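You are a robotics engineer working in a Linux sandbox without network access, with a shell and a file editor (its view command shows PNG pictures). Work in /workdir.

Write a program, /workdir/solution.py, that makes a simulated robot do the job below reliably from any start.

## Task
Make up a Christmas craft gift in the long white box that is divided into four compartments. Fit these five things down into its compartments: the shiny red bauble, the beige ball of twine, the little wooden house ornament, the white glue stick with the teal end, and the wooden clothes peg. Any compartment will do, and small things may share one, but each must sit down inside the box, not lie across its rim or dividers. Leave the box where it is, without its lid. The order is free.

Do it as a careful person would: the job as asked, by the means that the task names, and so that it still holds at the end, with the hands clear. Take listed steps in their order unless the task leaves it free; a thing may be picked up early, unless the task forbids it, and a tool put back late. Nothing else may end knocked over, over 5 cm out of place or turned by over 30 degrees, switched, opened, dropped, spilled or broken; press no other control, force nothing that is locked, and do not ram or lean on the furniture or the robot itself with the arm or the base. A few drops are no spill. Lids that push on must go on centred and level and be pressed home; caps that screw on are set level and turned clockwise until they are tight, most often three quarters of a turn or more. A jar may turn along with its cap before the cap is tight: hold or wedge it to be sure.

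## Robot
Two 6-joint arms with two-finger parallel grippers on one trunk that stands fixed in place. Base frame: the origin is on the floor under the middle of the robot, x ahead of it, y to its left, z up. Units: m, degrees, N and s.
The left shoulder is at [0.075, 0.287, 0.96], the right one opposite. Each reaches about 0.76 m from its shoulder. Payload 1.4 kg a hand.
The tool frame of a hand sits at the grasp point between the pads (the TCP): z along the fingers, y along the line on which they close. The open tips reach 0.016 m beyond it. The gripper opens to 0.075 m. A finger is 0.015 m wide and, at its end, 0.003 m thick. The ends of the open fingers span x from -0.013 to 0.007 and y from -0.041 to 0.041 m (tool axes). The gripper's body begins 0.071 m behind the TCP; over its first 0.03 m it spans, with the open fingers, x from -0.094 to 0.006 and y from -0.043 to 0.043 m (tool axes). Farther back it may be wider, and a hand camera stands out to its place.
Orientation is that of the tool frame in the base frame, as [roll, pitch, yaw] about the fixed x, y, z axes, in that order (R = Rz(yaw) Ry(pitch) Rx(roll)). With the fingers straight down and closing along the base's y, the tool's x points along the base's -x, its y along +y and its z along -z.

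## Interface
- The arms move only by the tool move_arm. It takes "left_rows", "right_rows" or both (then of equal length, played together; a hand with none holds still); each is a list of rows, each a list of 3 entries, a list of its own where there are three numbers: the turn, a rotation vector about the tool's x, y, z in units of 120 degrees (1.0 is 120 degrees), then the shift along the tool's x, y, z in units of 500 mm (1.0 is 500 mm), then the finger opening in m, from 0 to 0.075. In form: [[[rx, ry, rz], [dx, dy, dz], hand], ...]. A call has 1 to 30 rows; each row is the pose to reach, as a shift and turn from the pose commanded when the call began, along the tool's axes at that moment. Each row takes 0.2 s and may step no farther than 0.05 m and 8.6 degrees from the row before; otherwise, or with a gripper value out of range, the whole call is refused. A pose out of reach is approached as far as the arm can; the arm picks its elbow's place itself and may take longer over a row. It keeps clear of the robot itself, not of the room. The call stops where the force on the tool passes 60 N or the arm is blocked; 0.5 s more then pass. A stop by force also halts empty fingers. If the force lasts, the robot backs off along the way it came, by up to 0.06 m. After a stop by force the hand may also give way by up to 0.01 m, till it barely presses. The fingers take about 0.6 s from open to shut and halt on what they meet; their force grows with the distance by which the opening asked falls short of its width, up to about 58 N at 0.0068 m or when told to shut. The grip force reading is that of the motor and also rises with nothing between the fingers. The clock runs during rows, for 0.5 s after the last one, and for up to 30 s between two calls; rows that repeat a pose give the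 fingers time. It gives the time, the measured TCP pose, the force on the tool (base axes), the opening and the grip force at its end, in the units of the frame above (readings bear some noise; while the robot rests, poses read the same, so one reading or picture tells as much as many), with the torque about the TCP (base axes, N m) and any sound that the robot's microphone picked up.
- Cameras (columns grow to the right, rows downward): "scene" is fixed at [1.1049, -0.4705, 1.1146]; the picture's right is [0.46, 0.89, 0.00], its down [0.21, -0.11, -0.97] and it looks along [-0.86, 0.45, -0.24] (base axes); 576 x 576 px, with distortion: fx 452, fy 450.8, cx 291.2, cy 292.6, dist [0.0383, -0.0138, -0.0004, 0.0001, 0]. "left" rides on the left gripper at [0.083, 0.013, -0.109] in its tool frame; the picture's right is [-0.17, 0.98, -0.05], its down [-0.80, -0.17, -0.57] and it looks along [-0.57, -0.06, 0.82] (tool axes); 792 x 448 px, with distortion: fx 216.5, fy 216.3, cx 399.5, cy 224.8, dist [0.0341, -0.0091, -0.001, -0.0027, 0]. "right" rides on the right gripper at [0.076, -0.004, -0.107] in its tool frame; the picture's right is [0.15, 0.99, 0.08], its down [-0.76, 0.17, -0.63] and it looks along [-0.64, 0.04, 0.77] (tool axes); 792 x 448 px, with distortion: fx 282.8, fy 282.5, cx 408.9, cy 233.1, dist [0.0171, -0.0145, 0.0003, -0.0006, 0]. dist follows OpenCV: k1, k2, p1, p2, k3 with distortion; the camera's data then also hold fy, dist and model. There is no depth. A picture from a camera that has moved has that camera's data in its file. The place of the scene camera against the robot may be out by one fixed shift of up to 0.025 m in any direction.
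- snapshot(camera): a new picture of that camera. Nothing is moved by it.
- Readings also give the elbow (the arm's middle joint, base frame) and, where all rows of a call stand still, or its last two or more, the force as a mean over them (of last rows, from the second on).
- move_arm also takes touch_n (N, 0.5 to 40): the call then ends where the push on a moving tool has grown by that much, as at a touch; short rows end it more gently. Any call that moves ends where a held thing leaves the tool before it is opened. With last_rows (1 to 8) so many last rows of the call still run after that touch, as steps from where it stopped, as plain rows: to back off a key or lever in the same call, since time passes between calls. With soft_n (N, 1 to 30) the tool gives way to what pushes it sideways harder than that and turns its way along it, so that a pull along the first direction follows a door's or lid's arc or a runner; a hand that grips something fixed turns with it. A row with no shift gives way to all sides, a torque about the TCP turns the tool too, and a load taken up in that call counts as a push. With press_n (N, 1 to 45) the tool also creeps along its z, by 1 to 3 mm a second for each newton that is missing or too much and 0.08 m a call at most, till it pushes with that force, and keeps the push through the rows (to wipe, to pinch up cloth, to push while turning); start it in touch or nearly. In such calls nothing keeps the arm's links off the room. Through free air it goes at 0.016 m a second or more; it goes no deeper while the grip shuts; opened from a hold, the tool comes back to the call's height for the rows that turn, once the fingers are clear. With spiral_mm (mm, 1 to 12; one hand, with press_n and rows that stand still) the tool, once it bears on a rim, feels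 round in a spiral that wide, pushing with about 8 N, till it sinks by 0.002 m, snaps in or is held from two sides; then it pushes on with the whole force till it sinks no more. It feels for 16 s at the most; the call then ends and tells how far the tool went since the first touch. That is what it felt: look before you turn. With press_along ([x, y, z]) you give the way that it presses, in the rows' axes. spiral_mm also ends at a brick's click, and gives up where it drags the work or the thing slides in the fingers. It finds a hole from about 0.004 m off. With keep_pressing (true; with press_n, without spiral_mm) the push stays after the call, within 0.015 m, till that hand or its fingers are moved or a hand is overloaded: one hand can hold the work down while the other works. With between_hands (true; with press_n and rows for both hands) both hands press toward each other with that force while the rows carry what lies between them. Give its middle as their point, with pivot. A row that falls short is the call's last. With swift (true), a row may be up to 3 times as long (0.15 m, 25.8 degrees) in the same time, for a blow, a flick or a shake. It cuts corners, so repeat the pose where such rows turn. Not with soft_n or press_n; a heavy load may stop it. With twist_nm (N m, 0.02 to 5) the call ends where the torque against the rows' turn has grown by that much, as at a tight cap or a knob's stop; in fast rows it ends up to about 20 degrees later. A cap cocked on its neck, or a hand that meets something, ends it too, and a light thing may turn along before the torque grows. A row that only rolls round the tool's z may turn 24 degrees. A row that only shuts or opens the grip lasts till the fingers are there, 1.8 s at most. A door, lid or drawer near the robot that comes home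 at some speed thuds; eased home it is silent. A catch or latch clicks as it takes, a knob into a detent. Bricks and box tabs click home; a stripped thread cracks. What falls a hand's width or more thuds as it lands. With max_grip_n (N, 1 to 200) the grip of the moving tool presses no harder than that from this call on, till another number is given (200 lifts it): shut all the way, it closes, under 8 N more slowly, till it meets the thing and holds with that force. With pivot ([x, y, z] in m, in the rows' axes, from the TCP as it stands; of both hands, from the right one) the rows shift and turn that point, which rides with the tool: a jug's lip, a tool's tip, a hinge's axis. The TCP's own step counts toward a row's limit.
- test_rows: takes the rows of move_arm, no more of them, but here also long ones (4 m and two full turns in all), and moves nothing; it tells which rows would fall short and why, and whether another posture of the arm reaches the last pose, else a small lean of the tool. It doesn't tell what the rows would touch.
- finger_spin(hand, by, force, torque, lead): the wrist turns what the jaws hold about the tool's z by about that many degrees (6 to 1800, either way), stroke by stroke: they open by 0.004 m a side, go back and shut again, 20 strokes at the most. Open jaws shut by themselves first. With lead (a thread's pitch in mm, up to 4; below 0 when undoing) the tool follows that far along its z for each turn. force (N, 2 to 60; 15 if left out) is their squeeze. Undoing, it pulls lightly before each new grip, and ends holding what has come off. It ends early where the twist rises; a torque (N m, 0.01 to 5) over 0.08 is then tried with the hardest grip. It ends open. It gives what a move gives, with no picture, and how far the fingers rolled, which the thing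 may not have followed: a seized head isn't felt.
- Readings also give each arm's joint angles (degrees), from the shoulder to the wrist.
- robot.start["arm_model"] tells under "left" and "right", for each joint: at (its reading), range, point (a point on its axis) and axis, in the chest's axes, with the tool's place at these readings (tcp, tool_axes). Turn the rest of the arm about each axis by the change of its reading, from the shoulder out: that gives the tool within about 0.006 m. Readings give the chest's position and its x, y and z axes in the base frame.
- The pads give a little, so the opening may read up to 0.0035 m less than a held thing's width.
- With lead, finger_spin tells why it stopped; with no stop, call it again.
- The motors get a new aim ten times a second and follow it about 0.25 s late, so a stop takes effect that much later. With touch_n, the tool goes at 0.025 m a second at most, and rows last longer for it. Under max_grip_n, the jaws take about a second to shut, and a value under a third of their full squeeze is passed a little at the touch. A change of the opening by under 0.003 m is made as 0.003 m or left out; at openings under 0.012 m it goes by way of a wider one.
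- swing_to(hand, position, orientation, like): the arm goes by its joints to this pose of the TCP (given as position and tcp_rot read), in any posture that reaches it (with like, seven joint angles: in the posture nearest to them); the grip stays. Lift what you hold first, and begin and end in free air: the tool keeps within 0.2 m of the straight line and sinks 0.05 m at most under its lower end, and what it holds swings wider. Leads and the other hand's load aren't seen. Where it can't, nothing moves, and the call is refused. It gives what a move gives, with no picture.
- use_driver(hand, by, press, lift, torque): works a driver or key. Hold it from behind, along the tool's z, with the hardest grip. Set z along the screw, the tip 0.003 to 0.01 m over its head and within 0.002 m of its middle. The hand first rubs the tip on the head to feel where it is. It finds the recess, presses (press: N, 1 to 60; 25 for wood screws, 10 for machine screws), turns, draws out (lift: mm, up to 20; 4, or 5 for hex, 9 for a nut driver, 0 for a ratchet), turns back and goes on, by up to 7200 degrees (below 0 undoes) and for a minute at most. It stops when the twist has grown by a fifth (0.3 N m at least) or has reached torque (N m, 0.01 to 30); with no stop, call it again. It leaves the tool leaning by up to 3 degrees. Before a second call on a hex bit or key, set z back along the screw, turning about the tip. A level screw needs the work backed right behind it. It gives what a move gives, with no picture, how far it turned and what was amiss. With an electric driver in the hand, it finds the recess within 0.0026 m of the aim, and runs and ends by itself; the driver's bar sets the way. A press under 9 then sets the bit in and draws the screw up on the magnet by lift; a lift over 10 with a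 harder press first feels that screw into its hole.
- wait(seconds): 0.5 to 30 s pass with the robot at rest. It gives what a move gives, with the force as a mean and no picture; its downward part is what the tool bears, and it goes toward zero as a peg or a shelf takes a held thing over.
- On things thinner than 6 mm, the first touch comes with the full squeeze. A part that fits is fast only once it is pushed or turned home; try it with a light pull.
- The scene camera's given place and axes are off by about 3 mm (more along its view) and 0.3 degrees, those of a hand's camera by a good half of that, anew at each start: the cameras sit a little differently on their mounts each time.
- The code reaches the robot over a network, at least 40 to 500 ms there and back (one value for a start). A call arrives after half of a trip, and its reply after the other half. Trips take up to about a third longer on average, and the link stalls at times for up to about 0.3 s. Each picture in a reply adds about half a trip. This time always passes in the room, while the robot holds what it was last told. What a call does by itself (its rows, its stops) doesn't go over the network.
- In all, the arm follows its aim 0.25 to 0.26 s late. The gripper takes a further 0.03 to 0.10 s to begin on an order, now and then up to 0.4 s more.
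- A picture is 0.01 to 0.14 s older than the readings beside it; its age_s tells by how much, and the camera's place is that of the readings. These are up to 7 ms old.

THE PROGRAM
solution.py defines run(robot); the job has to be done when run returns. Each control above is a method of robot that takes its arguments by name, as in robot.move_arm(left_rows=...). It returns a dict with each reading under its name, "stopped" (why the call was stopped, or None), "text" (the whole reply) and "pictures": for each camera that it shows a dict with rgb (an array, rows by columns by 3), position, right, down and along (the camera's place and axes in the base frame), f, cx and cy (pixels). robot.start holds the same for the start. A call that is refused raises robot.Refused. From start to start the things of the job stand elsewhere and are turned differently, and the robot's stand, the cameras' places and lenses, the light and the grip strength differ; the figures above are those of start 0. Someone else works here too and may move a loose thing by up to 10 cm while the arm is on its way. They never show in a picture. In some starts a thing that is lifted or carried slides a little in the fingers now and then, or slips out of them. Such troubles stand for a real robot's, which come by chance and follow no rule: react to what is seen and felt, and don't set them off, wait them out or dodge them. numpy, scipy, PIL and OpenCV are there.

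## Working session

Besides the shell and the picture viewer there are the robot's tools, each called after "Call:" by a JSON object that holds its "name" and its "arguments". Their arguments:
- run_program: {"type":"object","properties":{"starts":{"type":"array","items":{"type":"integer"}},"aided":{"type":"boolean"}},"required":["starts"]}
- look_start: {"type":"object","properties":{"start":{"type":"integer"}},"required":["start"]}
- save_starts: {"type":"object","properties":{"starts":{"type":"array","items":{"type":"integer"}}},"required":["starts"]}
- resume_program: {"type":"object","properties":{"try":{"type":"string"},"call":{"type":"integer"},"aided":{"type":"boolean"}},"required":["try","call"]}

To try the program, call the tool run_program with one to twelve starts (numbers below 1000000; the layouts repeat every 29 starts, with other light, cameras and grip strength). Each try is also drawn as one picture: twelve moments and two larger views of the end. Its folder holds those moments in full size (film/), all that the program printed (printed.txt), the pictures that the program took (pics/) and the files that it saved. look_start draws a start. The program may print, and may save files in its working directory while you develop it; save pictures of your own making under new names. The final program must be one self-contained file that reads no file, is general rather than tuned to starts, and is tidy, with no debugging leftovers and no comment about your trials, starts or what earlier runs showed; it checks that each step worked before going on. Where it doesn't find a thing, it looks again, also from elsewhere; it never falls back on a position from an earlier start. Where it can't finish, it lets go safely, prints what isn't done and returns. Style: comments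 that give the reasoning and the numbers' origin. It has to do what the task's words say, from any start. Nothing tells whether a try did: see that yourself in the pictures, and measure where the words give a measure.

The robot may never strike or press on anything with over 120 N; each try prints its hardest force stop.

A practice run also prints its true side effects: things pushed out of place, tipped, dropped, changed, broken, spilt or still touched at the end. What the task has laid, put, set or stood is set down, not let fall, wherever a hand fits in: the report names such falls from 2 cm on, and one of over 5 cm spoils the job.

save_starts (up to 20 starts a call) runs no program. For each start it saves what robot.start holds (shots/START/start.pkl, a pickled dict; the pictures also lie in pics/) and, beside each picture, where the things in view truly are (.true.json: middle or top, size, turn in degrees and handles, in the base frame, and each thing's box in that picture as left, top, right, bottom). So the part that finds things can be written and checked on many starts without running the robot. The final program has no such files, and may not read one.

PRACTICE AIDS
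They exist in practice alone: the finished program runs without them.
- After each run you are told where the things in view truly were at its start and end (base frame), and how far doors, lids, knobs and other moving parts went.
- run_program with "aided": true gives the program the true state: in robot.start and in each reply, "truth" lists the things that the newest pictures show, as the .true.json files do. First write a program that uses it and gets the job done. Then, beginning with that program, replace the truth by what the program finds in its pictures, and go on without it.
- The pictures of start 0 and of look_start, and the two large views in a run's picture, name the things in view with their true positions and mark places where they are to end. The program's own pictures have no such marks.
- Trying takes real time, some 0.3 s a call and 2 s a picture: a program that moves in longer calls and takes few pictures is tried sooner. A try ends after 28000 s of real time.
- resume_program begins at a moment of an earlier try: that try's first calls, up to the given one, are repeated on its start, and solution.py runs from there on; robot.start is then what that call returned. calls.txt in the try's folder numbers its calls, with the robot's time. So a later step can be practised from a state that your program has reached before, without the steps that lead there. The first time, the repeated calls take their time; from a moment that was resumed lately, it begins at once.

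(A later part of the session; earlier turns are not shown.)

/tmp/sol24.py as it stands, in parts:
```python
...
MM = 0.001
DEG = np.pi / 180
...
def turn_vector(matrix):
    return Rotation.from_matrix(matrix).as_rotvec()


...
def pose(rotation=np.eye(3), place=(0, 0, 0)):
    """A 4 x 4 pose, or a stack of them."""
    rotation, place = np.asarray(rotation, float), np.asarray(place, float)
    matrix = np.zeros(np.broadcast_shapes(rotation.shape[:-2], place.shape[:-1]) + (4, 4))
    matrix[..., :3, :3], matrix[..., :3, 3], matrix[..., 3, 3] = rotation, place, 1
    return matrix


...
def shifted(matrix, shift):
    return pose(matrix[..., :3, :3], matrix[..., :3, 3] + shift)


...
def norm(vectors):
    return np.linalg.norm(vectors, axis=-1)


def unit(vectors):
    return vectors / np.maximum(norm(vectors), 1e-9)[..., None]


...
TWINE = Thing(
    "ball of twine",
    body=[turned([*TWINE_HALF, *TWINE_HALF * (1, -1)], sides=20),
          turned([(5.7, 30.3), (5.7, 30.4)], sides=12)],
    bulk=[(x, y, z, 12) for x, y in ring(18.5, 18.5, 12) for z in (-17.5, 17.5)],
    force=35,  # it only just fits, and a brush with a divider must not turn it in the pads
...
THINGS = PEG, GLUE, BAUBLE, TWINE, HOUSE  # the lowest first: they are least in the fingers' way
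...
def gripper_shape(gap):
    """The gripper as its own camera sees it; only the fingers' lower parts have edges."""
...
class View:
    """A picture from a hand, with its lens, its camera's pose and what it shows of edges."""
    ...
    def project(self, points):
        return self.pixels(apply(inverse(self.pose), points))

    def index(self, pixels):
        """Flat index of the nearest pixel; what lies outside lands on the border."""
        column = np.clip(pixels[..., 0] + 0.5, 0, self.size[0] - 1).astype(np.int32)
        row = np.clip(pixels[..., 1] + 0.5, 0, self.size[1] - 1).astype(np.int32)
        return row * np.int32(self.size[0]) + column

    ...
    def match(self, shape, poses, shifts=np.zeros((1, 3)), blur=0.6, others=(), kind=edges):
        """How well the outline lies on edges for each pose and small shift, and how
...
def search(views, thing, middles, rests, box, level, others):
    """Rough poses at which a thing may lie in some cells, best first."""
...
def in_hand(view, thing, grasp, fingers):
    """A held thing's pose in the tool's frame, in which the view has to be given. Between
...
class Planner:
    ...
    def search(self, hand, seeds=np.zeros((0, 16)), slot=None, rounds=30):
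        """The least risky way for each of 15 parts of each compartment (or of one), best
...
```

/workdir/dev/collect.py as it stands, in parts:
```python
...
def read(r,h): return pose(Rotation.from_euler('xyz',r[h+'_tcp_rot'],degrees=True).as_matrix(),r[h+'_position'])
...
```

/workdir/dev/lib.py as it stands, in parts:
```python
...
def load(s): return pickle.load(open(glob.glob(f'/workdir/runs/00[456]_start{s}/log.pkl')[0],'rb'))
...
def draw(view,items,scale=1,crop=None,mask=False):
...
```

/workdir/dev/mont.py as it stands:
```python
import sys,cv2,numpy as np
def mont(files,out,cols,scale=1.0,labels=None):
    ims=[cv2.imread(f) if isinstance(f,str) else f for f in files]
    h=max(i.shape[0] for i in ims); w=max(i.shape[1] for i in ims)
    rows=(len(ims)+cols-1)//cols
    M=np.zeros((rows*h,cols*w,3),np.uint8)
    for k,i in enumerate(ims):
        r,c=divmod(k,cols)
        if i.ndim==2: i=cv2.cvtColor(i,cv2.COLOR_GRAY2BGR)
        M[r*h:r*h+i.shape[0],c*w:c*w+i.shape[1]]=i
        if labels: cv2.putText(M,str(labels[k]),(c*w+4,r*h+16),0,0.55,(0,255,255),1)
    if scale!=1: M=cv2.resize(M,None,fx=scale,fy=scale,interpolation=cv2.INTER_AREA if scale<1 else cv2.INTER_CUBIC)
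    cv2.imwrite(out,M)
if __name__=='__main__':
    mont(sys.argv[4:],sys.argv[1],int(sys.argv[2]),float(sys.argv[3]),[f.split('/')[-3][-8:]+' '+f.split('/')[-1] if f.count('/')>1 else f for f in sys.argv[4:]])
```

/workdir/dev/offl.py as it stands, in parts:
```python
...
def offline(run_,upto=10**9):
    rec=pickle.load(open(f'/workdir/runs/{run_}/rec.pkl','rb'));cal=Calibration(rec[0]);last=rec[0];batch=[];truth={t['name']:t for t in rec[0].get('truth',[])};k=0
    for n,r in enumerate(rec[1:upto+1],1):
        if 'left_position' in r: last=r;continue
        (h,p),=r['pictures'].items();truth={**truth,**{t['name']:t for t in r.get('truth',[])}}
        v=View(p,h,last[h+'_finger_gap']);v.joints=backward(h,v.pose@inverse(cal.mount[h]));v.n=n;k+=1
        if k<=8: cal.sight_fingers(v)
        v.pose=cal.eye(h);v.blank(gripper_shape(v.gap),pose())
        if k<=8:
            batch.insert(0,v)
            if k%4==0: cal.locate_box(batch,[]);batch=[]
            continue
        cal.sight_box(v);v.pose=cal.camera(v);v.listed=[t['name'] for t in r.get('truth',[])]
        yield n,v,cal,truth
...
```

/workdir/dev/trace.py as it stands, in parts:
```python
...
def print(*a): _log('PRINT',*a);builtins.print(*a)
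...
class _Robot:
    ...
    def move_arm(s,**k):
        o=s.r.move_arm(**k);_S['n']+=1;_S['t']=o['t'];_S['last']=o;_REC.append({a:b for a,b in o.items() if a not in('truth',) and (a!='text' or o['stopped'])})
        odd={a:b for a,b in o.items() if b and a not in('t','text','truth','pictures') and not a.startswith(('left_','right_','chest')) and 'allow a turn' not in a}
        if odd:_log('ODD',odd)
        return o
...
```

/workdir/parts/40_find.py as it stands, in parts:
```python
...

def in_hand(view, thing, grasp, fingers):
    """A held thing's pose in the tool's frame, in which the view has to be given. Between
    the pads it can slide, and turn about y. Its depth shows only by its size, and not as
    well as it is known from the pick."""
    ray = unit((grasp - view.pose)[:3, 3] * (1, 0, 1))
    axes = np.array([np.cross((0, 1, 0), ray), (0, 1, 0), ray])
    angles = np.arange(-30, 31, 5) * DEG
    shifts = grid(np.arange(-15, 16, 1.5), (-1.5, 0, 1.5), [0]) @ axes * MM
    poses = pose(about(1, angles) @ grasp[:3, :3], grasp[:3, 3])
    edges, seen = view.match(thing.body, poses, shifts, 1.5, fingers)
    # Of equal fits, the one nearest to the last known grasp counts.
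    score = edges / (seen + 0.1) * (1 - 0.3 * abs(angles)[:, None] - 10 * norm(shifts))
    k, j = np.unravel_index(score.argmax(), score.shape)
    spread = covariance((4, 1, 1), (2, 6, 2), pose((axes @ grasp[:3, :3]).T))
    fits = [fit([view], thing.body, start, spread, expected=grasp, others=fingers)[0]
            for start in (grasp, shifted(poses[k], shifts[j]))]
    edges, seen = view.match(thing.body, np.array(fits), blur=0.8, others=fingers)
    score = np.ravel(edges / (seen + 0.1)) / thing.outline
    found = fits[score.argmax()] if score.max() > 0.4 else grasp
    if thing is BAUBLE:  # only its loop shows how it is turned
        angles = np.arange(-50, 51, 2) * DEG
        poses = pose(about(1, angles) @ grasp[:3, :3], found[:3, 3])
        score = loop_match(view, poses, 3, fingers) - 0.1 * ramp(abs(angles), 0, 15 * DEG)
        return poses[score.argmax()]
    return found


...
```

```bash
cd /workdir && cat /tmp/re1.txt; tail -4 /tmp/bash_jobs.1000/ec04760f8d11/stdout; sleep 20; for s in 106 107 108 109 110 111; do cp /tmp/re/024_start$s/held.pkl runs/024_start$s/ 2>&1; done
cat > dev/t_held.py <<'E'
from lib import *
import inspect
src=open('/workdir/parts/40_find.py').read();a=src.index('def in_hand');src=src[a:src.index('\n\n\n',a)]
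variants={}
for name,reps in {'now':[],'d3':[('(4, 1, 1)','(4, 1, 3)')],'d8':[('(4, 1, 1)','(4, 1, 8)')]}.items():
    s=src
    for o,n in reps: assert o in s;s=s.replace(o,n)
    g=dict(globals());exec(s,g);variants[name]=g['in_hand']
for d in sorted(glob.glob('/tmp/re/024*/held.pkl')):
    run_=d.split('/')[3];rec=pickle.load(open(f'/workdir/runs/{run_}/rec.pkl','rb'));last=None;ln=0
    for n,hand,gap,eye,name,g,r in pickle.load(open(d,'rb')):
        new=name!=last or n-ln>40;last=name;ln=n
        if not new: continue
        th,=[t for t in THINGS if t.name==name];v=View(rec[n]['pictures'][hand],hand,gap);v.pose=eye;f=[(gripper_shape(gap),pose())]
        ray=unit((g-eye)[:3,3]*(1,0,1));ax=np.array([np.cross((0,1,0),ray),(0,1,0),ray]);out=[]
        for k,fn in variants.items():
            r=fn(v,th,g,f);m=np.ravel(v.match(th.body,r[None],blur=.8,others=f))
            out.append(f"{m[0]/(m[1]+.1)/th.outline:.2f} {np.round(ax@(r-g)[:3,3]/MM).astype(int)!s:14} {turn_vector(r[:3,:3]@g[:3,:3].T)[1]/DEG:4.0f}")
        print(run_[9:],n,hand[0],f'{name[-6:]:6}',' | '.join(out))
E
cd dev; python t_held.py
```

```text
All five things sit in the box's compartments.
All five things sit in the box's compartments.
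All five things sit in the box's compartments.
The ball of twine: it did not go down into its compartment.
All five things sit in the box's compartments.
All five things sit in the box's compartments.
All five things sit in the box's compartments.
106 85 r  stick 1.05 [-2  0 -2]        1 | 1.04 [-2  0 -3]        1 | 1.04 [-2  0 -3]        1
106 124 r bauble 0.71 [-15   0   0]     0 | 0.76 [-15   0   2]     0 | 0.77 [-15   0   2]     0
106 177 r  twine 1.51 [ 0  0 -1]       -0 | 1.50 [ 0  0 -1]       -0 | 1.51 [ 0  0 -1]       -0
106 218 l  house 1.42 [-3 -1 -1]        0 | 1.41 [-3 -1 -2]        0 | 1.41 [-3 -1 -2]       -0
107 86 r  stick 1.14 [-2  0 -1]        1 | 1.14 [-2  0 -2]        1 | 1.13 [-2  0 -2]        1
107 122 r bauble 0.61 [-3  0 -1]        0 | 0.67 [-2  0  0]        2 | 0.67 [-2  0  0]        2
107 160 l  twine 1.00 [0 0 5]           2 | 1.11 [0 0 6]           1 | 1.11 [0 0 6]           1
107 201 l  house 1.38 [-6 -1 -3]        6 | 1.39 [-6 -1 -4]        5 | 1.38 [-6 -1 -5]        5
108 78 r  stick 1.02 [-2  0 -2]        0 | 1.05 [-2  0 -2]        1 | 1.05 [-2  0 -2]        1
108 122 r bauble 0.73 [-2  0 -3]        0 | 0.69 [-2  0 -4]        0 | 0.68 [-2  0 -4]        0
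108 160 l  twine 1.27 [ 0  0 -1]        0 | 1.27 [ 0  0 -1]        0 | 1.24 [ 0  0 -1]        0
108 210 l  house 1.36 [0 0 0]           6 | 1.38 [ 0  0 -1]        6 | 1.38 [ 0  0 -1]        6
109 78 r  stick 1.14 [-1  0  0]        0 | 1.13 [-1  0  0]        0 | 1.13 [-1  0  0]        0
109 116 r bauble 0.85 [ 0  0 -2]        0 | 0.86 [ 0  0 -2]        0 | 0.88 [ 0  0 -2]        0
109 156 l  twine 0.62 [0 0 3]         -26 | 0.58 [0 0 4]         -26 | 0.60 [-1  0  5]        4
109 268 l  twine 0.60 [-1  2  1]        4 | 0.62 [-1  2  2]        4 | 0.63 [-1  2  2]        4
109 341 l  house 1.31 [-3  1  1]        0 | 1.32 [-3  1  2]        1 | 1.32 [-3  1  2]        1
110 71 r  stick 1.08 [-3  0 -1]       -1 | 1.09 [-4  0 -2]       -0 | 1.08 [-4  0 -2]       -0
110 115 r bauble 0.65 [-1  0 -1]      -14 | 0.65 [-1  0 -1]      -14 | 0.65 [-1  0 -1]      -14
110 159 r  twine 1.31 [0 0 4]           2 | 1.30 [0 0 5]           0 | 1.31 [0 0 4]           0
110 199 l  house 1.42 [5 0 1]           5 | 1.45 [5 0 2]           5 | 1.45 [5 0 2]           5
111 79 r  stick 1.23 [-2  0 -1]        0 | 1.23 [-2  0 -2]        0 | 1.23 [-2  0 -2]        0
111 150 l bauble 0.90 [0 0 0]          10 | 0.90 [0 0 0]          10 | 0.90 [0 0 0]          10
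111 188 l  twine 1.18 [0 0 4]           0 | 1.15 [0 0 5]          -0 | 1.15 [0 0 5]          -0
111 226 l  house 1.47 [-2  0  0]       -0 | 1.48 [-2  0  0]       -0 | 1.48 [-2  0  0]       -0
```

```bash
cd /workdir && python - <<'E'
import json,glob,collections
S=collections.defaultdict(collections.Counter)
for f in glob.glob('shots/*/pics/*.true.json')+glob.glob('shots/*/*.true.json'):
    d=json.load(open(f));d=d if isinstance(d,list) else d.get('things',d)
    for t in d:
        if any(k in t['name'] for k in('twine','divided','house','boxed b','glue','peg')): S[t['name']][str(t.get('size'))]+=1
for k,v in S.items(): print(k,v.most_common(8))
E
cat > dev/t_held2.py <<'E'
from lib import *
ims=[]
for d in sorted(glob.glob('/tmp/re/024*/held.pkl')):
    run_=d.split('/')[3];rec=pickle.load(open(f'/workdir/runs/{run_}/rec.pkl','rb'));last=None;ln=0
    for n,hand,gap,eye,name,g,r in pickle.load(open(d,'rb')):
        new=name!=last or n-ln>40;last=name;ln=n
        if not new or 'twine' not in name: continue
        th=TWINE;v=View(rec[n]['pictures'][hand],hand,gap);v.pose=eye;f=[(gripper_shape(gap),pose())]
        ray=unit((g-eye)[:3,3]*(1,0,1));ax=np.array([np.cross((0,1,0),ray),(0,1,0),ray]);out=[];best=(0,None)
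        for dep in (-4,0,4,8,12,16):
            g2=shifted(g,ray*dep*MM);r=in_hand(v,th,g2,f);m=np.ravel(v.match(th.body,r[None],blur=.8,others=f));s=m[0]/(m[1]+.1)/th.outline
            out.append(f"{s:.2f} {np.round(ax@(r-g)[:3,3]/MM).astype(int)!s:12} {turn_vector(r[:3,:3]@g[:3,:3].T)[1]/DEG:3.0f}")
            if s>best[0]:best=s,r
        print(run_[9:],n,hand[0],' | '.join(out))
        ims.append(draw(v,[(th.body,best[1],(0,255,0)),(f[0][0],pose(),(0,255,255))],2,(v.project(g[None,:3,3])[0],110)))
cv2.imwrite('/tmp/m.png',np.vstack([np.hstack(ims[:4]),np.hstack(ims[4:]+[0*ims[0]])]))
E
cd dev; python t_held2.py
```

```text
boxed bauble [('[0.055, 0.055, 0.102]', 240)]
divided bauble box [('[0.27, 0.13, 0.066]', 240)]
ball of twine [('[0.062, 0.062, 0.059]', 240)]
wooden house ornament [('[0.055, 0.045, 0.095]', 240)]
glue stick [('[0.025, 0.024, 0.097]', 240)]
clothes peg [('[0.074, 0.013, 0.01]', 36), ('[0.069, 0.012, 0.01]', 30), ('[0.075, 0.013, 0.01]', 27), ('[0.07, 0.012, 0.01]', 21), ('[0.073, 0.013, 0.01]', 18), ('[0.072, 0.012, 0.01]', 18), ('[0.068, 0.012, 0.01]', 18), ('[0.074, 0.013, 0.011]', 9)]
106 177 r 1.50 [ 0  0 -1]     0 | 1.51 [ 0  0 -1]    -0 | 1.53 [1 0 0]        4 | 0.79 [0 1 3]       -3 | 0.58 [3 1 9]        5 | 0.47 [ 5 -2 16]     3
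107 160 l 0.76 [-1 -1  0]     7 | 1.00 [0 0 5]        2 | 1.07 [0 0 6]        1 | 1.07 [0 0 7]        1 | 1.05 [0 0 8]       -0 | 0.57 [ 3  1 16]    -7
108 160 l 1.23 [ 0  0 -1]     1 | 1.27 [ 0  0 -1]     0 | 1.19 [1 0 0]       -3 | 0.79 [2 0 6]        2 | 0.02 [ 0  0 12]     0 | 0.43 [-4 -2 15]    -0
109 156 l 0.41 [-6  0 -5]    -6 | 0.62 [0 0 3]      -26 | 0.80 [-2  0  7]     3 | 1.30 [-3  0 10]     3 | 1.30 [-3  0 11]     3 | 0.76 [-2  0 15]     9
109 268 l 0.64 [-6 -2 -1]    23 | 0.60 [-1  2  1]     4 | 1.27 [-3  0 10]     3 | 1.27 [-3  0 10]     3 | 1.21 [-3  0 10]     3 | 1.20 [-3  0 11]     3
110 159 r 1.22 [0 0 4]        1 | 1.31 [0 0 4]        2 | 1.30 [0 0 5]        0 | 1.24 [0 0 5]       -0 | 0.97 [-1  1 10]     0 | 0.84 [-3  1 17]     1
111 188 l 0.87 [-2  2 -2]     8 | 1.18 [0 0 4]        0 | 1.14 [0 0 5]       -0 | 1.16 [-1  0  6]     1 | 1.05 [-1 -1  8]     0 | 0.55 [-5  1 15]     6
```

View /tmp/m.png

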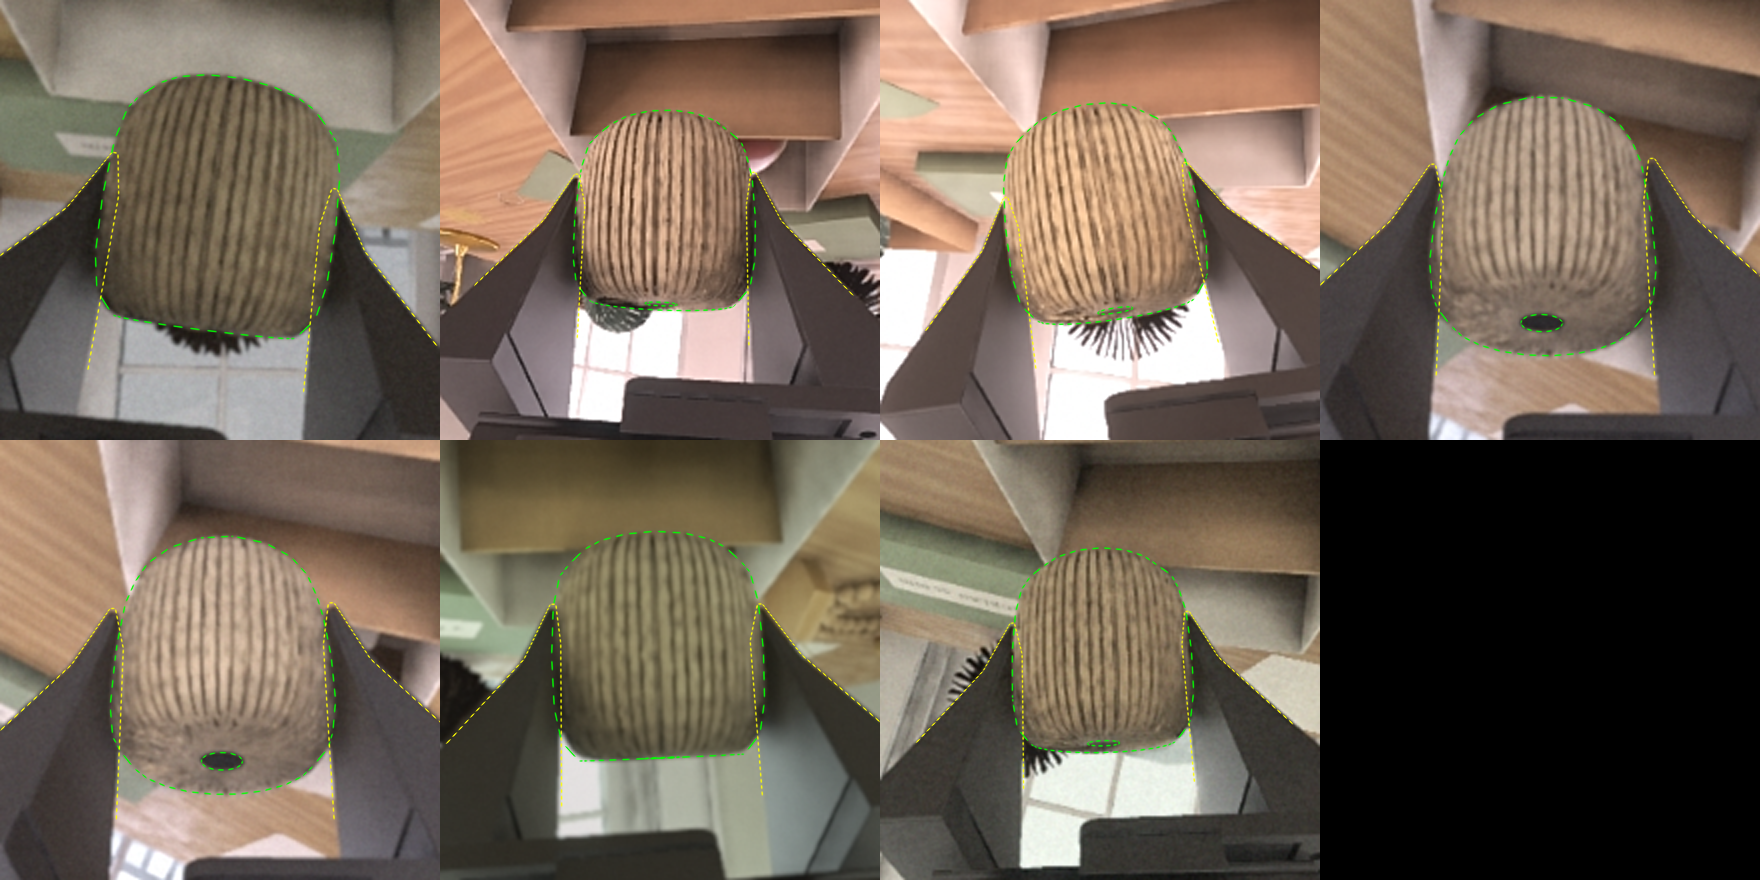

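```bash
cd /workdir && ls runs/024_start109 | grep -v jpg; python - <<'E'
import re,glob,numpy as np
np.set_printoptions(precision=1,suppress=True)
num=lambda s:np.array([float(x) for x in re.findall(r'-?\d+\.?\d*',s)])
for d in sorted(glob.glob('runs/0*/log.txt')):
    L=open(d).read().splitlines();out={}
    for i,l in enumerate(L):
        m=re.search(r'held (.*?) \[.*ERR (\[.*?\]) ray (\[.*\])',l)
        if m and m[1] not in out:
            h=[x for x in L[max(0,i-4):i] if 'in hand' in x]
            if not h: continue
            mv=num(h[-1][h[-1].index('moved'):])[:3];sc=float(h[-1].split()[6])
            out[m[1]]=f"{m[1][-5:]} sc{sc:.2f} mv{mv@[-.63,0,.78]:5.1f} err{num(m[2])@num(m[3])/10:5.1f}"
    if out: print(d[5:-8].ljust(13),' | '.join(out[k] for k in sorted(out)))
E
```

```text
aims.pkl
calls.txt
film
film.png
held.pkl
log.txt
pics
printed.txt
rec.pkl
solution.py
015_start16   twine sc1.54 mv -0.7 err  1.2 | stick sc1.05 mv -1.2 err -0.4 | auble sc0.78 mv -1.2 err  3.6 | house sc1.23 mv  0.8 err -2.0
015_start17   twine sc1.12 mv  0.5 err  0.5 | auble sc0.67 mv  2.5 err  6.1 | house sc1.48 mv  2.3 err  3.5
015_start19   twine sc1.61 mv -0.0 err -1.3 | stick sc1.08 mv -0.7 err -0.0 | auble sc0.75 mv -0.2 err  6.5 | house sc1.35 mv -1.2 err  0.8
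015_start20   twine sc1.00 mv -1.1 err -0.8 | stick sc1.14 mv -0.5 err -1.1 | auble sc0.80 mv -0.5 err  6.2 | house sc1.17 mv -2.3 err  0.8
015_start21   twine sc1.28 mv  3.2 err -0.8 | stick sc1.08 mv -2.6 err -0.0 | auble sc0.70 mv -2.6 err  3.6 | house sc1.52 mv  0.0 err  1.6
015_start22   twine sc1.70 mv  0.6 err -1.5 | stick sc1.21 mv -0.6 err  1.1 | auble sc0.71 mv  1.2 err  1.8 | house sc1.31 mv -0.2 err -1.1
016_start17   twine sc0.95 mv  4.0 err -0.7 | stick sc1.16 mv  0.4 err -3.8 | auble sc0.73 mv -2.4 err  9.1 | house sc1.24 mv -0.4 err  0.5
016_start23   twine sc1.54 mv  0.4 err -0.7 | stick sc1.19 mv -0.6 err  0.5 | auble sc0.81 mv -2.8 err  2.4 | house sc1.60 mv  0.5 err  0.5
016_start24   twine sc1.23 mv -0.3 err -0.5 | stick sc1.22 mv -1.3 err  1.1 | auble sc0.63 mv -1.3 err  4.3 | house sc1.43 mv  1.1 err -0.3
016_start26   twine sc1.59 mv -0.1 err -0.6 | stick sc1.03 mv -1.2 err  0.5 | auble sc0.77 mv -0.3 err  1.2 | house sc1.39 mv  0.3 err -0.3
016_start27   twine sc1.22 mv  1.4 err  0.9 | stick sc1.15 mv -0.2 err  0.0 | auble sc0.90 mv -1.0 err  6.0 | house sc1.33 mv -0.7 err  0.1
016_start28   twine sc1.53 mv  1.1 err -0.5 | stick sc1.16 mv  0.5 err -0.8 | auble sc0.88 mv -0.3 err  3.3 | house sc1.38 mv  1.9 err -0.4
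018_start42   twine sc1.47 mv -2.3 err -0.3 | stick sc1.05 mv  0.4 err -1.1 | auble sc0.80 mv  1.3 err  3.0 | house sc1.49 mv  3.3 err -0.4
018_start54   stick sc1.12 mv -0.7 err -0.4 | auble sc0.74 mv -0.5 err  6.3 | house sc1.44 mv  0.1 err -0.2
018_start62   twine sc1.15 mv  1.0 err  1.2 | stick sc0.98 mv -0.9 err  1.7 | auble sc0.83 mv -1.0 err  6.4 | house sc1.31 mv  2.2 err -0.9
018_start64   twine sc1.22 mv  0.6 err -0.9 | stick sc1.22 mv -1.4 err  1.2 | auble sc0.66 mv -1.7 err  4.1 | house sc1.40 mv  0.4 err  0.9
018_start65   twine sc1.64 mv -0.6 err -0.7 | stick sc1.10 mv -0.7 err -1.7 | auble sc0.74 mv -1.7 err  4.5 | house sc1.55 mv  1.2 err -0.7
018_start67   twine sc1.59 mv -0.6 err  0.2 | stick sc1.03 mv  0.1 err  1.6 | auble sc0.69 mv -1.2 err  6.7 | house sc1.21 mv  0.3 err -0.1
019_start71   twine sc1.06 mv  5.2 err -1.4 | stick sc1.22 mv  0.1 err  0.2 | auble sc0.61 mv  2.9 err  2.2 | house sc1.51 mv  1.6 err -0.2
019_start73   twine sc1.03 mv  4.8 err -0.2 | stick sc1.05 mv -2.5 err  0.2 | auble sc0.84 mv -1.3 err  3.2 | house sc1.43 mv -1.3 err  2.3
019_start76   twine sc1.20 mv -1.0 err -0.3 | stick sc1.14 mv -0.3 err -0.3 | auble sc0.80 mv -3.5 err  6.6 | house sc1.39 mv  1.0 err  1.5
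019_start83   twine sc1.01 mv -0.4 err -2.1 | stick sc1.08 mv -0.7 err  1.3 | auble sc0.83 mv -1.4 err  6.1 | house sc1.39 mv  0.8 err -0.1
019_start93   twine sc1.42 mv  0.2 err -0.9 | stick sc0.91 mv -0.4 err  0.5 | auble sc0.70 mv  2.0 err  5.1 | house sc1.35 mv  0.4 err  0.7
019_start94   twine sc0.87 mv -1.3 err  2.4 | stick sc1.17 mv -0.3 err -1.4 | auble sc0.73 mv -0.5 err  5.4 | house sc1.57 mv  0.7 err -0.1
020_start87   twine sc1.05 mv -0.3 err -0.4 | stick sc0.76 mv -0.7 err  1.4 | house sc1.45 mv  0.4 err  0.3
020_start88   stick sc1.10 mv -1.1 err -0.5 | auble sc0.68 mv -0.5 err  1.4 | house sc-0.08 mv  0.0 err  1.8
020_start89   twine sc0.72 mv -0.5 err  3.5 | stick sc1.08 mv -0.5 err  0.5 | auble sc0.73 mv  3.5 err-18.5
020_start90   house sc1.41 mv  0.8 err -1.2
020_start92   twine sc1.28 mv -0.1 err -0.1 | stick sc1.02 mv -0.3 err  0.3 | house sc0.87 mv -2.9 err  0.4
020_start95   twine sc1.06 mv  3.7 err -0.2 | stick sc1.10 mv -0.7 err -1.6 | auble sc0.63 mv  3.9 err  3.1
```

```bash
cd /workdir && for r in 024_start109 024_start107 024_start110 019_start71 019_start73 020_start95 016_start17; do echo == $r; grep -E "find ball|held ball| grip 0.0 gap 6" runs/$r/log.txt | head -12 | sed -E 's/ +/ /g' | cut -c1-170; done
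```

```text
== 024_start109
[18 35s] find ball of twine [9, 7, 5, 3, 18, 16, 14, 12] () -> 1.30 [110. 201. 29.8] rpy[ -0. 0. -21.] 3s
[136 263s] find ball of twine [136] (0.02, 0.45) -> 1.32 [110.4 200.3 29.4] rpy[ -0. 0. -24.] 0s
[136 263s] find ball of twine [136] (0.02, 0.45) -> 1.32 [110.4 200.3 29.3] rpy[ -0. 0. -23.] 0s
[141 268s] find ball of twine [141] (0.02, 0.45) -> 1.23 [107.4 196.1 28.4] rpy[ 0. 0. -26.] 0s
[141 268s] find ball of twine [136, 141] (0.02, 0.45) -> 1.17 [110.3 198.7 31. ] rpy[ 0. -0. -26.] 0s
[149 275s] grip 0.0 gap 60.7 31.1 at [113.6 204.2 29.4]
[156 287s] held ball of twine [-41.3 -8.2 111.8] rpy[-22. 15. 101.] ray [ 7.6 -1.2 -6.4]
[162 298s] held ball of twine [-33. 8.9 114.2] rpy[ -1. -6. -86.] ray [-4.4 -0.4 -9. ]
[179 315s] held ball of twine [-28.8 10. 111. ] rpy[ 0. -6. -87.] ray [-4.4 -0.4 -9. ]
[199 334s] held ball of twine [-33.7 8. 111.8] rpy[ -1. -7. -87.] ray [-4.5 -0.5 -8.9]
[215 349s] held ball of twine [-31.7 6.6 111.5] rpy[ -6. -7. -87.] ray [-4.5 -0.6 -8.9]
[226 362s] grip 0.0 gap 60.3 30.3 at [-30.7 8.5 149.7]
== 024_start107
[17 41s] find ball of twine [8, 6, 4, 2, 17, 15, 13, 11] () -> 1.26 [-227.5 153.1 28.1] rpy[-0. -0. 28.] 3s
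[142 337s] find ball of twine [142] (0.02, 0.45) -> 1.15 [-224.2 166. 31.7] rpy[ 0. -0. 30.] 0s
[142 337s] find ball of twine [142] (0.02, 0.45) -> 1.15 [-225. 166.8 32.2] rpy[ 0. 0. 27.] 0s
[147 342s] find ball of twine [147] (0.02, 0.45) -> 1.05 [-222.1 164.3 30. ] rpy[ 0. -0. 27.] 0s
[147 342s] find ball of twine [142, 147] (0.02, 0.45) -> 1.11 [-223.7 165.6 31.2] rpy[ 0. -0. 28.] 0s
[155 351s] grip 0.0 gap 60.9 33.6 at [-227.4 170. 29.4]
[160 361s] held ball of twine [ 36.6 -6.6 111.6] rpy[ 2. 5. 78.] ray [ 9.3 -1.4 -3.3]
[175 381s] find ball of twine [175] (0.042, 0.75) -> 1.48 [ 35. -12.7 32.5] rpy[ 0. -0. 25.] 0s
[218 441s] find ball of twine [218] (0.021, 0.75) -> 1.56 [ 33.9 -12.5 33.1] rpy[-0. -0. 25.] 0s
== 024_start110
[17 35s] find ball of twine [8, 6, 4, 2, 17, 15, 13, 11] () -> 1.13 [-31.2 346.2 29.7] rpy[ -0. -0. -32.] 3s
[136 306s] find ball of twine [136] (0.02, 0.45) -> 1.14 [-37.6 344. 31.4] rpy[ -0. -0. -29.] 0s
[136 306s] find ball of twine [136] (0.02, 0.45) -> 1.13 [-38.4 343.3 31.8] rpy[ -0. -0. -31.] 0s
[141 311s] find ball of twine [141] (0.02, 0.45) -> 1.04 [-34.4 346.9 29.1] rpy[ -0. -0. -29.] 0s
[141 311s] find ball of twine [136, 141] (0.02, 0.45) -> 1.06 [-37.5 344.1 30.6] rpy[ -0. -0. -32.] 0s
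[152 323s] grip 0.0 gap 61.2 29.5 at [-43.2 339.7 29.5]
[159 336s] held ball of twine [ 35.8 5. 111.4] rpy[ -1. 3. -67.] ray [ 9.7 1. -2.4]
[175 357s] find ball of twine [175] (0.042, 0.75) -> 1.36 [31.1 9.8 34.6] rpy[ -0. -0. -27.] 0s
[217 426s] find ball of twine [217] (0.021, 0.75) -> 1.51 [31.3 9.6 33.7] rpy[ -0. 0. -35.] 0s
== 019_start71
[17 53s] find ball of twine [8, 6, 4, 2, 17, 15, 13, 11] () -> 1.30 [-187.9 347.3 27.8] rpy[-0. -0. -5.] ERR [-0.9 -0.4 -0.9] 3s
[148 303s] find ball of twine [148] (0.02, 0.45) -> 1.15 [-178.8 349.9 30.3] rpy[ 0. 0. -2.] ERR [-2.8 2.2 1.6] 0s
[148 303s] find ball of twine [148] (0.02, 0.45) -> 1.18 [-180. 352.6 31.6] rpy[ 0. -0. -2.] ERR [-3.9 4.9 2.9] 0s
[152 308s] find ball of twine [152] (0.02, 0.45) -> 1.04 [-180.2 353.2 30.6] rpy[ 0. -0. -8.] ERR [-4.1 5.5 1.9] 0s
[152 308s] find ball of twine [148, 152] (0.02, 0.45) -> 1.11 [-180.2 353.5 31. ] rpy[ 0. -0. -8.] ERR [-4.2 5.8 2.3] 0s
[160 316s] grip 0.0 gap 60.7 35.6 at [-184.8 359.7 31.3]
[166 325s] held ball of twine [-34.5 -23.2 112. ] rpy[-10. 12. 44.] ERR [-1.1 1.1 0.3] ray [ 9.3 -2.6 -2.6]
[171 330s] held ball of twine [-30.4 -12.4 118. ] rpy[-11. 10. 45.] ERR [-1.8 0.1 -0.7] ray [ 9.3 -2.5 -2.5]
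[186 348s] find ball of twine [186] (0.042, 0.75) -> 1.47 [-33.4 -14.2 34.2] rpy[-0. 0. -6.] ERR [-0.6 0.1 1.5] 0s
[234 416s] find ball of twine [234] (0.021, 0.75) -> 1.56 [-33.7 -14.5 34.2] rpy[-0. 0. -2.] ERR [-1. -0.2 1.5] 0s
== 019_start73
[17 42s] find ball of twine [8, 6, 4, 2, 17, 15, 13, 11] () -> 1.25 [-17.8 434.1 29.2] rpy[ -0. -0. -21.] ERR [-1.9 -0.1 -0.5] 3s
[133 280s] find ball of twine [133] (0.02, 0.45) -> 1.13 [ 7.3 433.3 31.2] rpy[ 0. 0. -19.] ERR [-4.2 1.2 1.5] 0s
[133 280s] find ball of twine [133] (0.02, 0.45) -> 1.15 [ 5.7 433.1 31.9] rpy[ -0. 0. -15.] ERR [-5.8 0.9 2.2] 0s
[137 286s] find ball of twine [137] (0.02, 0.45) -> 1.07 [ 7.5 433.8 31.2] rpy[ -0. 0. -14.] ERR [-4. 1.7 1.5] 0s
[137 286s] find ball of twine [133, 137] (0.02, 0.45) -> 1.11 [ 7.4 433.6 31.2] rpy[ -0. 0. -16.] ERR [-4.1 1.5 1.5] 0s
[146 297s] grip 0.0 gap 60.9 33.8 at [ 2.2 432.8 31. ]
[152 307s] held ball of twine [-34.2 -20.3 113.9] rpy[-13. -9. -37.] ERR [-0.1 0.3 0.2] ray [ 9.1 -2.8 -3. ]
[167 326s] find ball of twine [167] (0.042, 0.75) -> 1.53 [-34.7 -22. 34.7] rpy[ -0. -0. -22.] ERR [-0.2 -0.5 1. ] 0s
[214 408s] find ball of twine [214] (0.021, 0.75) -> 1.02 [-34.4 -23.8 31.7] rpy[ -0. -0. -17.] ERR [ 0.4 -1.4 -2. ] 0s
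== 020_start95
[17 52s] find ball of twine [8, 6, 4, 2, 17, 15, 13, 11] () -> 1.09 [-186.1 199.6 28.6] rpy[-0. -0. 14.] ERR [-2.2 -1.2 -1.1] 3s
[243 595s] find ball of twine [243] (0.02, 0.45) -> 1.05 [-175.8 201.7 28. ] rpy[-0. -0. 8.] ERR [-1.4 -4.2 -1.7] 0s
[243 595s] find ball of twine [243] (0.02, 0.45) -> 1.05 [-175.9 201.9 28.1] rpy[-0. -0. 9.] ERR [-1.5 -4. -1.6] 0s
[247 600s] find ball of twine [247] (0.02, 0.45) -> 0.97 [-174.8 202. 28.3] rpy[-0. -0. 5.] ERR [-0.5 -3.8 -1.4] 0s
[247 600s] find ball of twine [243, 247] (0.02, 0.45) -> 1.01 [-175. 201.9 28.1] rpy[-0. -0. 8.] ERR [-0.6 -4. -1.6] 0s
[255 608s] grip 0.0 gap 61.4 31.8 at [-176.3 207. 27.2]
[262 620s] find ball of twine [262] (0.042, 0.75) -> 1.13 [-181.8 208.8 29.7] rpy[-0. 0. 12.] ERR [-3.4 -2.4 -0. ] 0s
[264 628s] find ball of twine [264] (0.02, 0.45) -> 1.06 [-179.8 208.2 28.2] rpy[-0. -0. 11.] ERR [-1.4 -3. -1.5] 0s
[264 628s] find ball of twine [264] (0.02, 0.45) -> 1.05 [-179.5 207.9 27.9] rpy[-0. -0. 11.] ERR [-1.2 -3.3 -1.8] 0s
[269 633s] find ball of twine [269] (0.02, 0.45) -> 0.98 [-178.4 206.4 27.1] rpy[-0. 0. 7.] ERR [-0. -4.9 -2.6] 0s
[269 633s] find ball of twine [264, 269] (0.02, 0.45) -> 1.01 [-179.6 208.9 29. ] rpy[ 0. 0. 14.] ERR [-1.3 -2.4 -0.7] 0s
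[278 643s] grip 0.0 gap 60.9 32.4 at [-182.5 212.8 28.4]
== 016_start17
[17 40s] find ball of twine [8, 6, 4, 2, 17, 15, 13, 11] () -> 1.58 [-268.9 13.3 28.6] rpy[-0. 0. 51.] ERR [ 0.5 0.8 -1.1] 3s
[169 329s] find ball of twine [169] (0.02, 0.45) -> 1.34 [-274.8 17.1 32. ] rpy[ 0. 0. 47.] ERR [-5.2 3.1 2.3] 0s
[169 329s] find ball of twine [169] (0.02, 0.45) -> 1.35 [-275.1 17.1 32.1] rpy[ 0. 0. 52.] ERR [-5.6 3.2 2.4] 0s
[174 334s] find ball of twine [174] (0.02, 0.45) -> 1.24 [-272. 16.1 30.3] rpy[ 0. 0. 48.] ERR [-2.4 2.2 0.6] 0s
[174 334s] find ball of twine [169, 174] (0.02, 0.45) -> 1.28 [-272.1 15.9 30.4] rpy[ 0. 0. 47.] ERR [-2.6 2. 0.7] 0s
[184 344s] grip 0.0 gap 60.7 34.9 at [-277.9 18.2 32.3]
[189 352s] held ball of twine [-30.2 7.9 113.6] rpy[ 3. -5. 70.] ERR [-0.8 0.1 -0.1] ray [ 9.2 1.2 -3.6]
[205 371s] find ball of twine [205] (0.042, 0.75) -> 1.59 [-34. 8.5 34.1] rpy[ 0. -0. 54.] ERR [-0.8 -1. 0.4] 0s
[266 445s] find ball of twine [266] (0.021, 0.75) -> 0.98 [-33.8 9.9 33.4] rpy[ 0. -0. 53.] ERR [-0.6 0.4 -0.3] 0s
```

```bash
cd /workdir && python - <<'E'
import re,glob,numpy as np
np.set_printoptions(precision=1,suppress=True)
num=lambda s:np.array([float(x) for x in re.findall(r'-?\d+\.?\d*',s)])
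for d in sorted(glob.glob('runs/0*/log.txt')):
    if int(d[5:8])<15 or d[5:8] in('020','022','023'): continue
    L=open(d).read().splitlines()
    for i,l in enumerate(L):
        if 'held ball of twine' in l:
            back=lambda k:[x for x in L[:i] if k in x][-1]
            h=back('in hand');mv=num(h[h.index('moved'):])[:3];f=back('find ball');g=back(' grip 0.0');r=back('revise')
            p=num(f[f.index('->'):])[1:4];at=num(g[g.index(' at '):]);u=(p-at)*[1,1,0];u/=np.linalg.norm(u)
            e=num(f[f.index('ERR'):])[:3]@u if 'ERR' in f else np.nan
            lo=back(' lower ');
            print(d[5:-8].ljust(13),f'mv {mv@[-.63,0,.78]:5.1f} preERR {e:5.1f} z {p[2]:.1f} sc {num(f[f.index("->"):])[0]:.2f}',r[r.index('revise')+10:r.index('place')],lo[lo.index('miss'):]);break
E
```

```text
015_start16   mv  -0.7 preERR   1.9 z 28.3 sc 1.55 L0 risk 0.5 pick tilt 13 cant   0 lean  13 sk[-0. -0.] grasp [-5.3  0.   1.8]  miss [ 0.9 -1.9  4.5]
015_start17   mv   0.5 preERR   1.7 z 27.5 sc 1.49 L0 risk 0.4 pick tilt 20 cant   0 lean  20 sk[ 0. -0.] grasp [-5.6 -0.   0.7]  miss [ 0.  -0.4 -0.3]
015_start19   mv  -0.0 preERR  -3.8 z 27.4 sc 1.27 R3 risk 1.3 pick tilt 40 cant  -0 lean  40 sk[0. 0.] grasp [-4.   0.   5.9]  miss [ 0.6 -1.  -2.1]
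015_start20   mv  -1.1 preERR   1.0 z 28.5 sc 1.45 L2 risk 0.7 pick tilt 32 cant  -0 lean  32 sk[ 0. -0.] grasp [-4.5  0.   4.3]  miss [ 1.6  0.2 -1. ]
015_start21   mv   3.2 preERR  -1.6 z 30.6 sc 1.07 L2 risk 0.8 pick tilt 33 cant   0 lean  33 sk[-0.  0.] grasp [-4.3  0.   4.9]  miss [ 1.4 -1.   4.7]
015_start22   mv   0.6 preERR  -4.5 z 29.4 sc 1.27 R3 risk 0.9 pick tilt 39 cant  -0 lean  39 sk[-0.  0.] grasp [-5.2  0.   2.1]  miss [1.1 1.6 2.2]
016_start17   mv   4.0 preERR  -3.2 z 30.4 sc 1.28 L1 risk 0.8 pick tilt 32 cant  -0 lean  32 sk[0. 0.] grasp [-4.3  0.   5.1]  miss [-0.4  0.4 -2.4]
016_start23   mv   0.4 preERR  -0.8 z 28.5 sc 0.73 R2 risk 1.3 pick tilt 40 cant  -0 lean  40 sk[-0.  0.] grasp [-4.2  0.   5.3]  miss [1.7 0.7 4.7]
016_start24   mv  -0.3 preERR  -2.4 z 30.2 sc 1.39 L2 risk 0.8 pick tilt 31 cant  -0 lean  31 sk[ 0. -0.] grasp [-4.7  0.   3.8]  miss [ 4.5 -1.6 15.8]
016_start26   mv  -0.1 preERR  -1.4 z 29.8 sc 1.49 L3 risk 0.8 pick tilt 30 cant  -0 lean  30 sk[0. 0.] grasp [-4.4  0.   4.7]  miss [4.7 0.3 9.3]
016_start27   mv   1.4 preERR   2.8 z 27.9 sc 1.46 L0 risk 0.3 pick tilt 14 cant  -0 lean  14 sk[-0.  0.] grasp [-5.4 -0.   1.3]  miss [ 0.6 -2.7  3.8]
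016_start28   mv   1.1 preERR  -4.3 z 29.4 sc 1.57 L0 risk 0.3 pick tilt 14 cant  -0 lean  14 sk[0. 0.] grasp [-6.  -0.  -0.8]  miss [ 1.6  1.3 -1.4]
018_start42   mv  -2.3 preERR   0.9 z 27.9 sc 0.82 L1 risk 2.2 pick tilt 44 cant  -0 lean  44 sk[-0. -0.] grasp [-4.9  0.   3.1]  miss [-1.2  2.5 -2.4]
018_start62   mv   1.0 preERR   2.1 z 29.5 sc 1.36 L3 risk 0.4 pick tilt 19 cant  -0 lean  19 sk[0. 0.] grasp [-5.3 -0.   1.8]  miss [0.9 1.2 0.5]
018_start64   mv   0.6 preERR  -2.7 z 29.5 sc 1.27 R1 risk 1.0 pick tilt 38 cant  -0 lean  38 sk[-0. -0.] grasp [-4.2 -0.   5.3]  miss [ 0.8  0.1 -1.9]
018_start65   mv  -0.6 preERR  -0.1 z 30.6 sc 0.93 L2 risk 2.2 pick tilt 41 cant   0 lean  41 sk[ 0. -0.] grasp [-3.6  0.   7.5]  miss [ 2.2 -2.2  6.3]
018_start67   mv  -0.6 preERR   2.5 z 27.8 sc 1.33 L3 risk 0.3 pick tilt 14 cant   0 lean  14 sk[0. 0.] grasp [-5.8  0.  -0.1]  miss [-0.2 -1.3  0.1]
019_start71   mv   5.2 preERR  -7.2 z 31.0 sc 1.11 L1 risk 1.0 pick tilt 34 cant   0 lean  34 sk[0. 0.] grasp [-4.1 -0.   5.6]  miss [ 2.2 -0.7  3.6]
019_start73   mv   4.8 preERR  -3.8 z 31.2 sc 1.11 L1 risk 0.9 pick tilt 31 cant  -0 lean  31 sk[ 0. -0.] grasp [-4.7 -0.   3.6]  miss [ 1.4 -0.7  3.4]
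019_start76   mv  -1.0 preERR  -4.7 z 27.9 sc 0.70 R2 risk 1.4 pick tilt 46 cant  -0 lean  46 sk[-0.  0.] grasp [-3.8  0.   6.7]  miss [3.  2.4 5.1]
019_start83   mv  -0.4 preERR   0.5 z 28.0 sc 1.11 L2 risk 0.9 pick tilt 36 cant  -0 lean  36 sk[-0.  0.] grasp [-4.5  0.   4.2]  miss [ 1.  -0.2  9.8]
019_start93   mv   0.2 preERR  -1.7 z 29.8 sc 0.98 R2 risk 2.5 pick tilt 45 cant   0 lean  45 sk[0. 0.] grasp [-3.2 -0.   8.8]  miss [3. 0. 8.]
019_start94   mv  -1.3 preERR   2.2 z 29.7 sc 1.30 L0 risk 0.4 pick tilt 21 cant   0 lean  20 sk[ 0. -0.] grasp [-5.3  0.   1.8]  miss [ 0.3 -2.8  1.7]
021_start100  mv  -0.1 preERR   nan z 27.9 sc 1.35 L0 risk 0.6 pick tilt 24 cant  -0 lean  24 sk[0. 0.] grasp [-5.   0.   2.7]  miss [-0.9 -2.6  3.7]
021_start101  mv   0.4 preERR   nan z 29.8 sc 1.19 L2 risk 0.8 pick tilt 32 cant  -0 lean  32 sk[ 0. -0.] grasp [-4.5 -0.   4.3]  miss [ 2.1 -1.  -0.5]
021_start102  mv   0.1 preERR   nan z 34.4 sc 1.22 L1 risk 0.8 pick tilt 31 cant   0 lean  31 sk[-0.  0.] grasp [-4.6  0.   4.1]  miss [ 1.1 -3.1  4.5]
021_start103  mv   0.8 preERR   nan z 28.6 sc 1.27 L0 risk 0.4 pick tilt 14 cant  -0 lean  14 sk[-0. -0.] grasp [-5.5  0.   1. ]  miss [ 1.2 -2.   0.5]
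021_start104  mv   3.4 preERR   nan z 31.2 sc 1.14 L0 risk 0.4 pick tilt 19 cant   0 lean  19 sk[0. 0.] grasp [-5.5  0.   1.1]  miss [-1.9  2.  -2. ]
021_start105  mv  -1.0 preERR   nan z 29.8 sc 0.84 R2 risk 1.4 pick tilt 45 cant  -0 lean  45 sk[ 0. -0.] grasp [-4.6  0.   4.1]  miss [0.  1.7 0.1]
024_start106  mv  -0.5 preERR   nan z 28.9 sc 0.93 R3 risk 1.2 pick tilt 39 cant   0 lean  39 sk[ 0. -0.] grasp [-4.   0.   6.1]  miss [ 4.6  1.4 16.4]
024_start107  mv   5.0 preERR   nan z 31.2 sc 1.11 L2 risk 0.7 pick tilt 32 cant   0 lean  32 sk[0. 0.] grasp [-5.2  0.   1.9]  miss [ 1.  -0.4 -0.1]
024_start108  mv  -0.7 preERR   nan z 29.7 sc 1.18 L2 risk 0.8 pick tilt 32 cant  -0 lean  32 sk[-0.  0.] grasp [-4.5  0.   4.5]  miss [ 2.3 -1.9 12.6]
024_start109  mv   2.8 preERR   nan z 31.0 sc 1.17 L1 risk 0.6 pick tilt 15 cant   0 lean  15 sk[-0.  0.] grasp [-5.2  0.   2. ]  miss [-2.  -3.1 -1. ]
024_start110  mv   3.7 preERR   nan z 30.6 sc 1.06 R2 risk 1.2 pick tilt 40 cant  -0 lean  40 sk[0. 0.] grasp [-4.1  0.   5.7]  miss [0.8 0.9 7.3]
024_start111  mv   4.2 preERR   nan z 31.7 sc 0.85 L2 risk 0.7 pick tilt 31 cant   0 lean  31 sk[0. 0.] grasp [-4.8  0.   3.4]  miss [ 2.  -1.1  8. ]
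```

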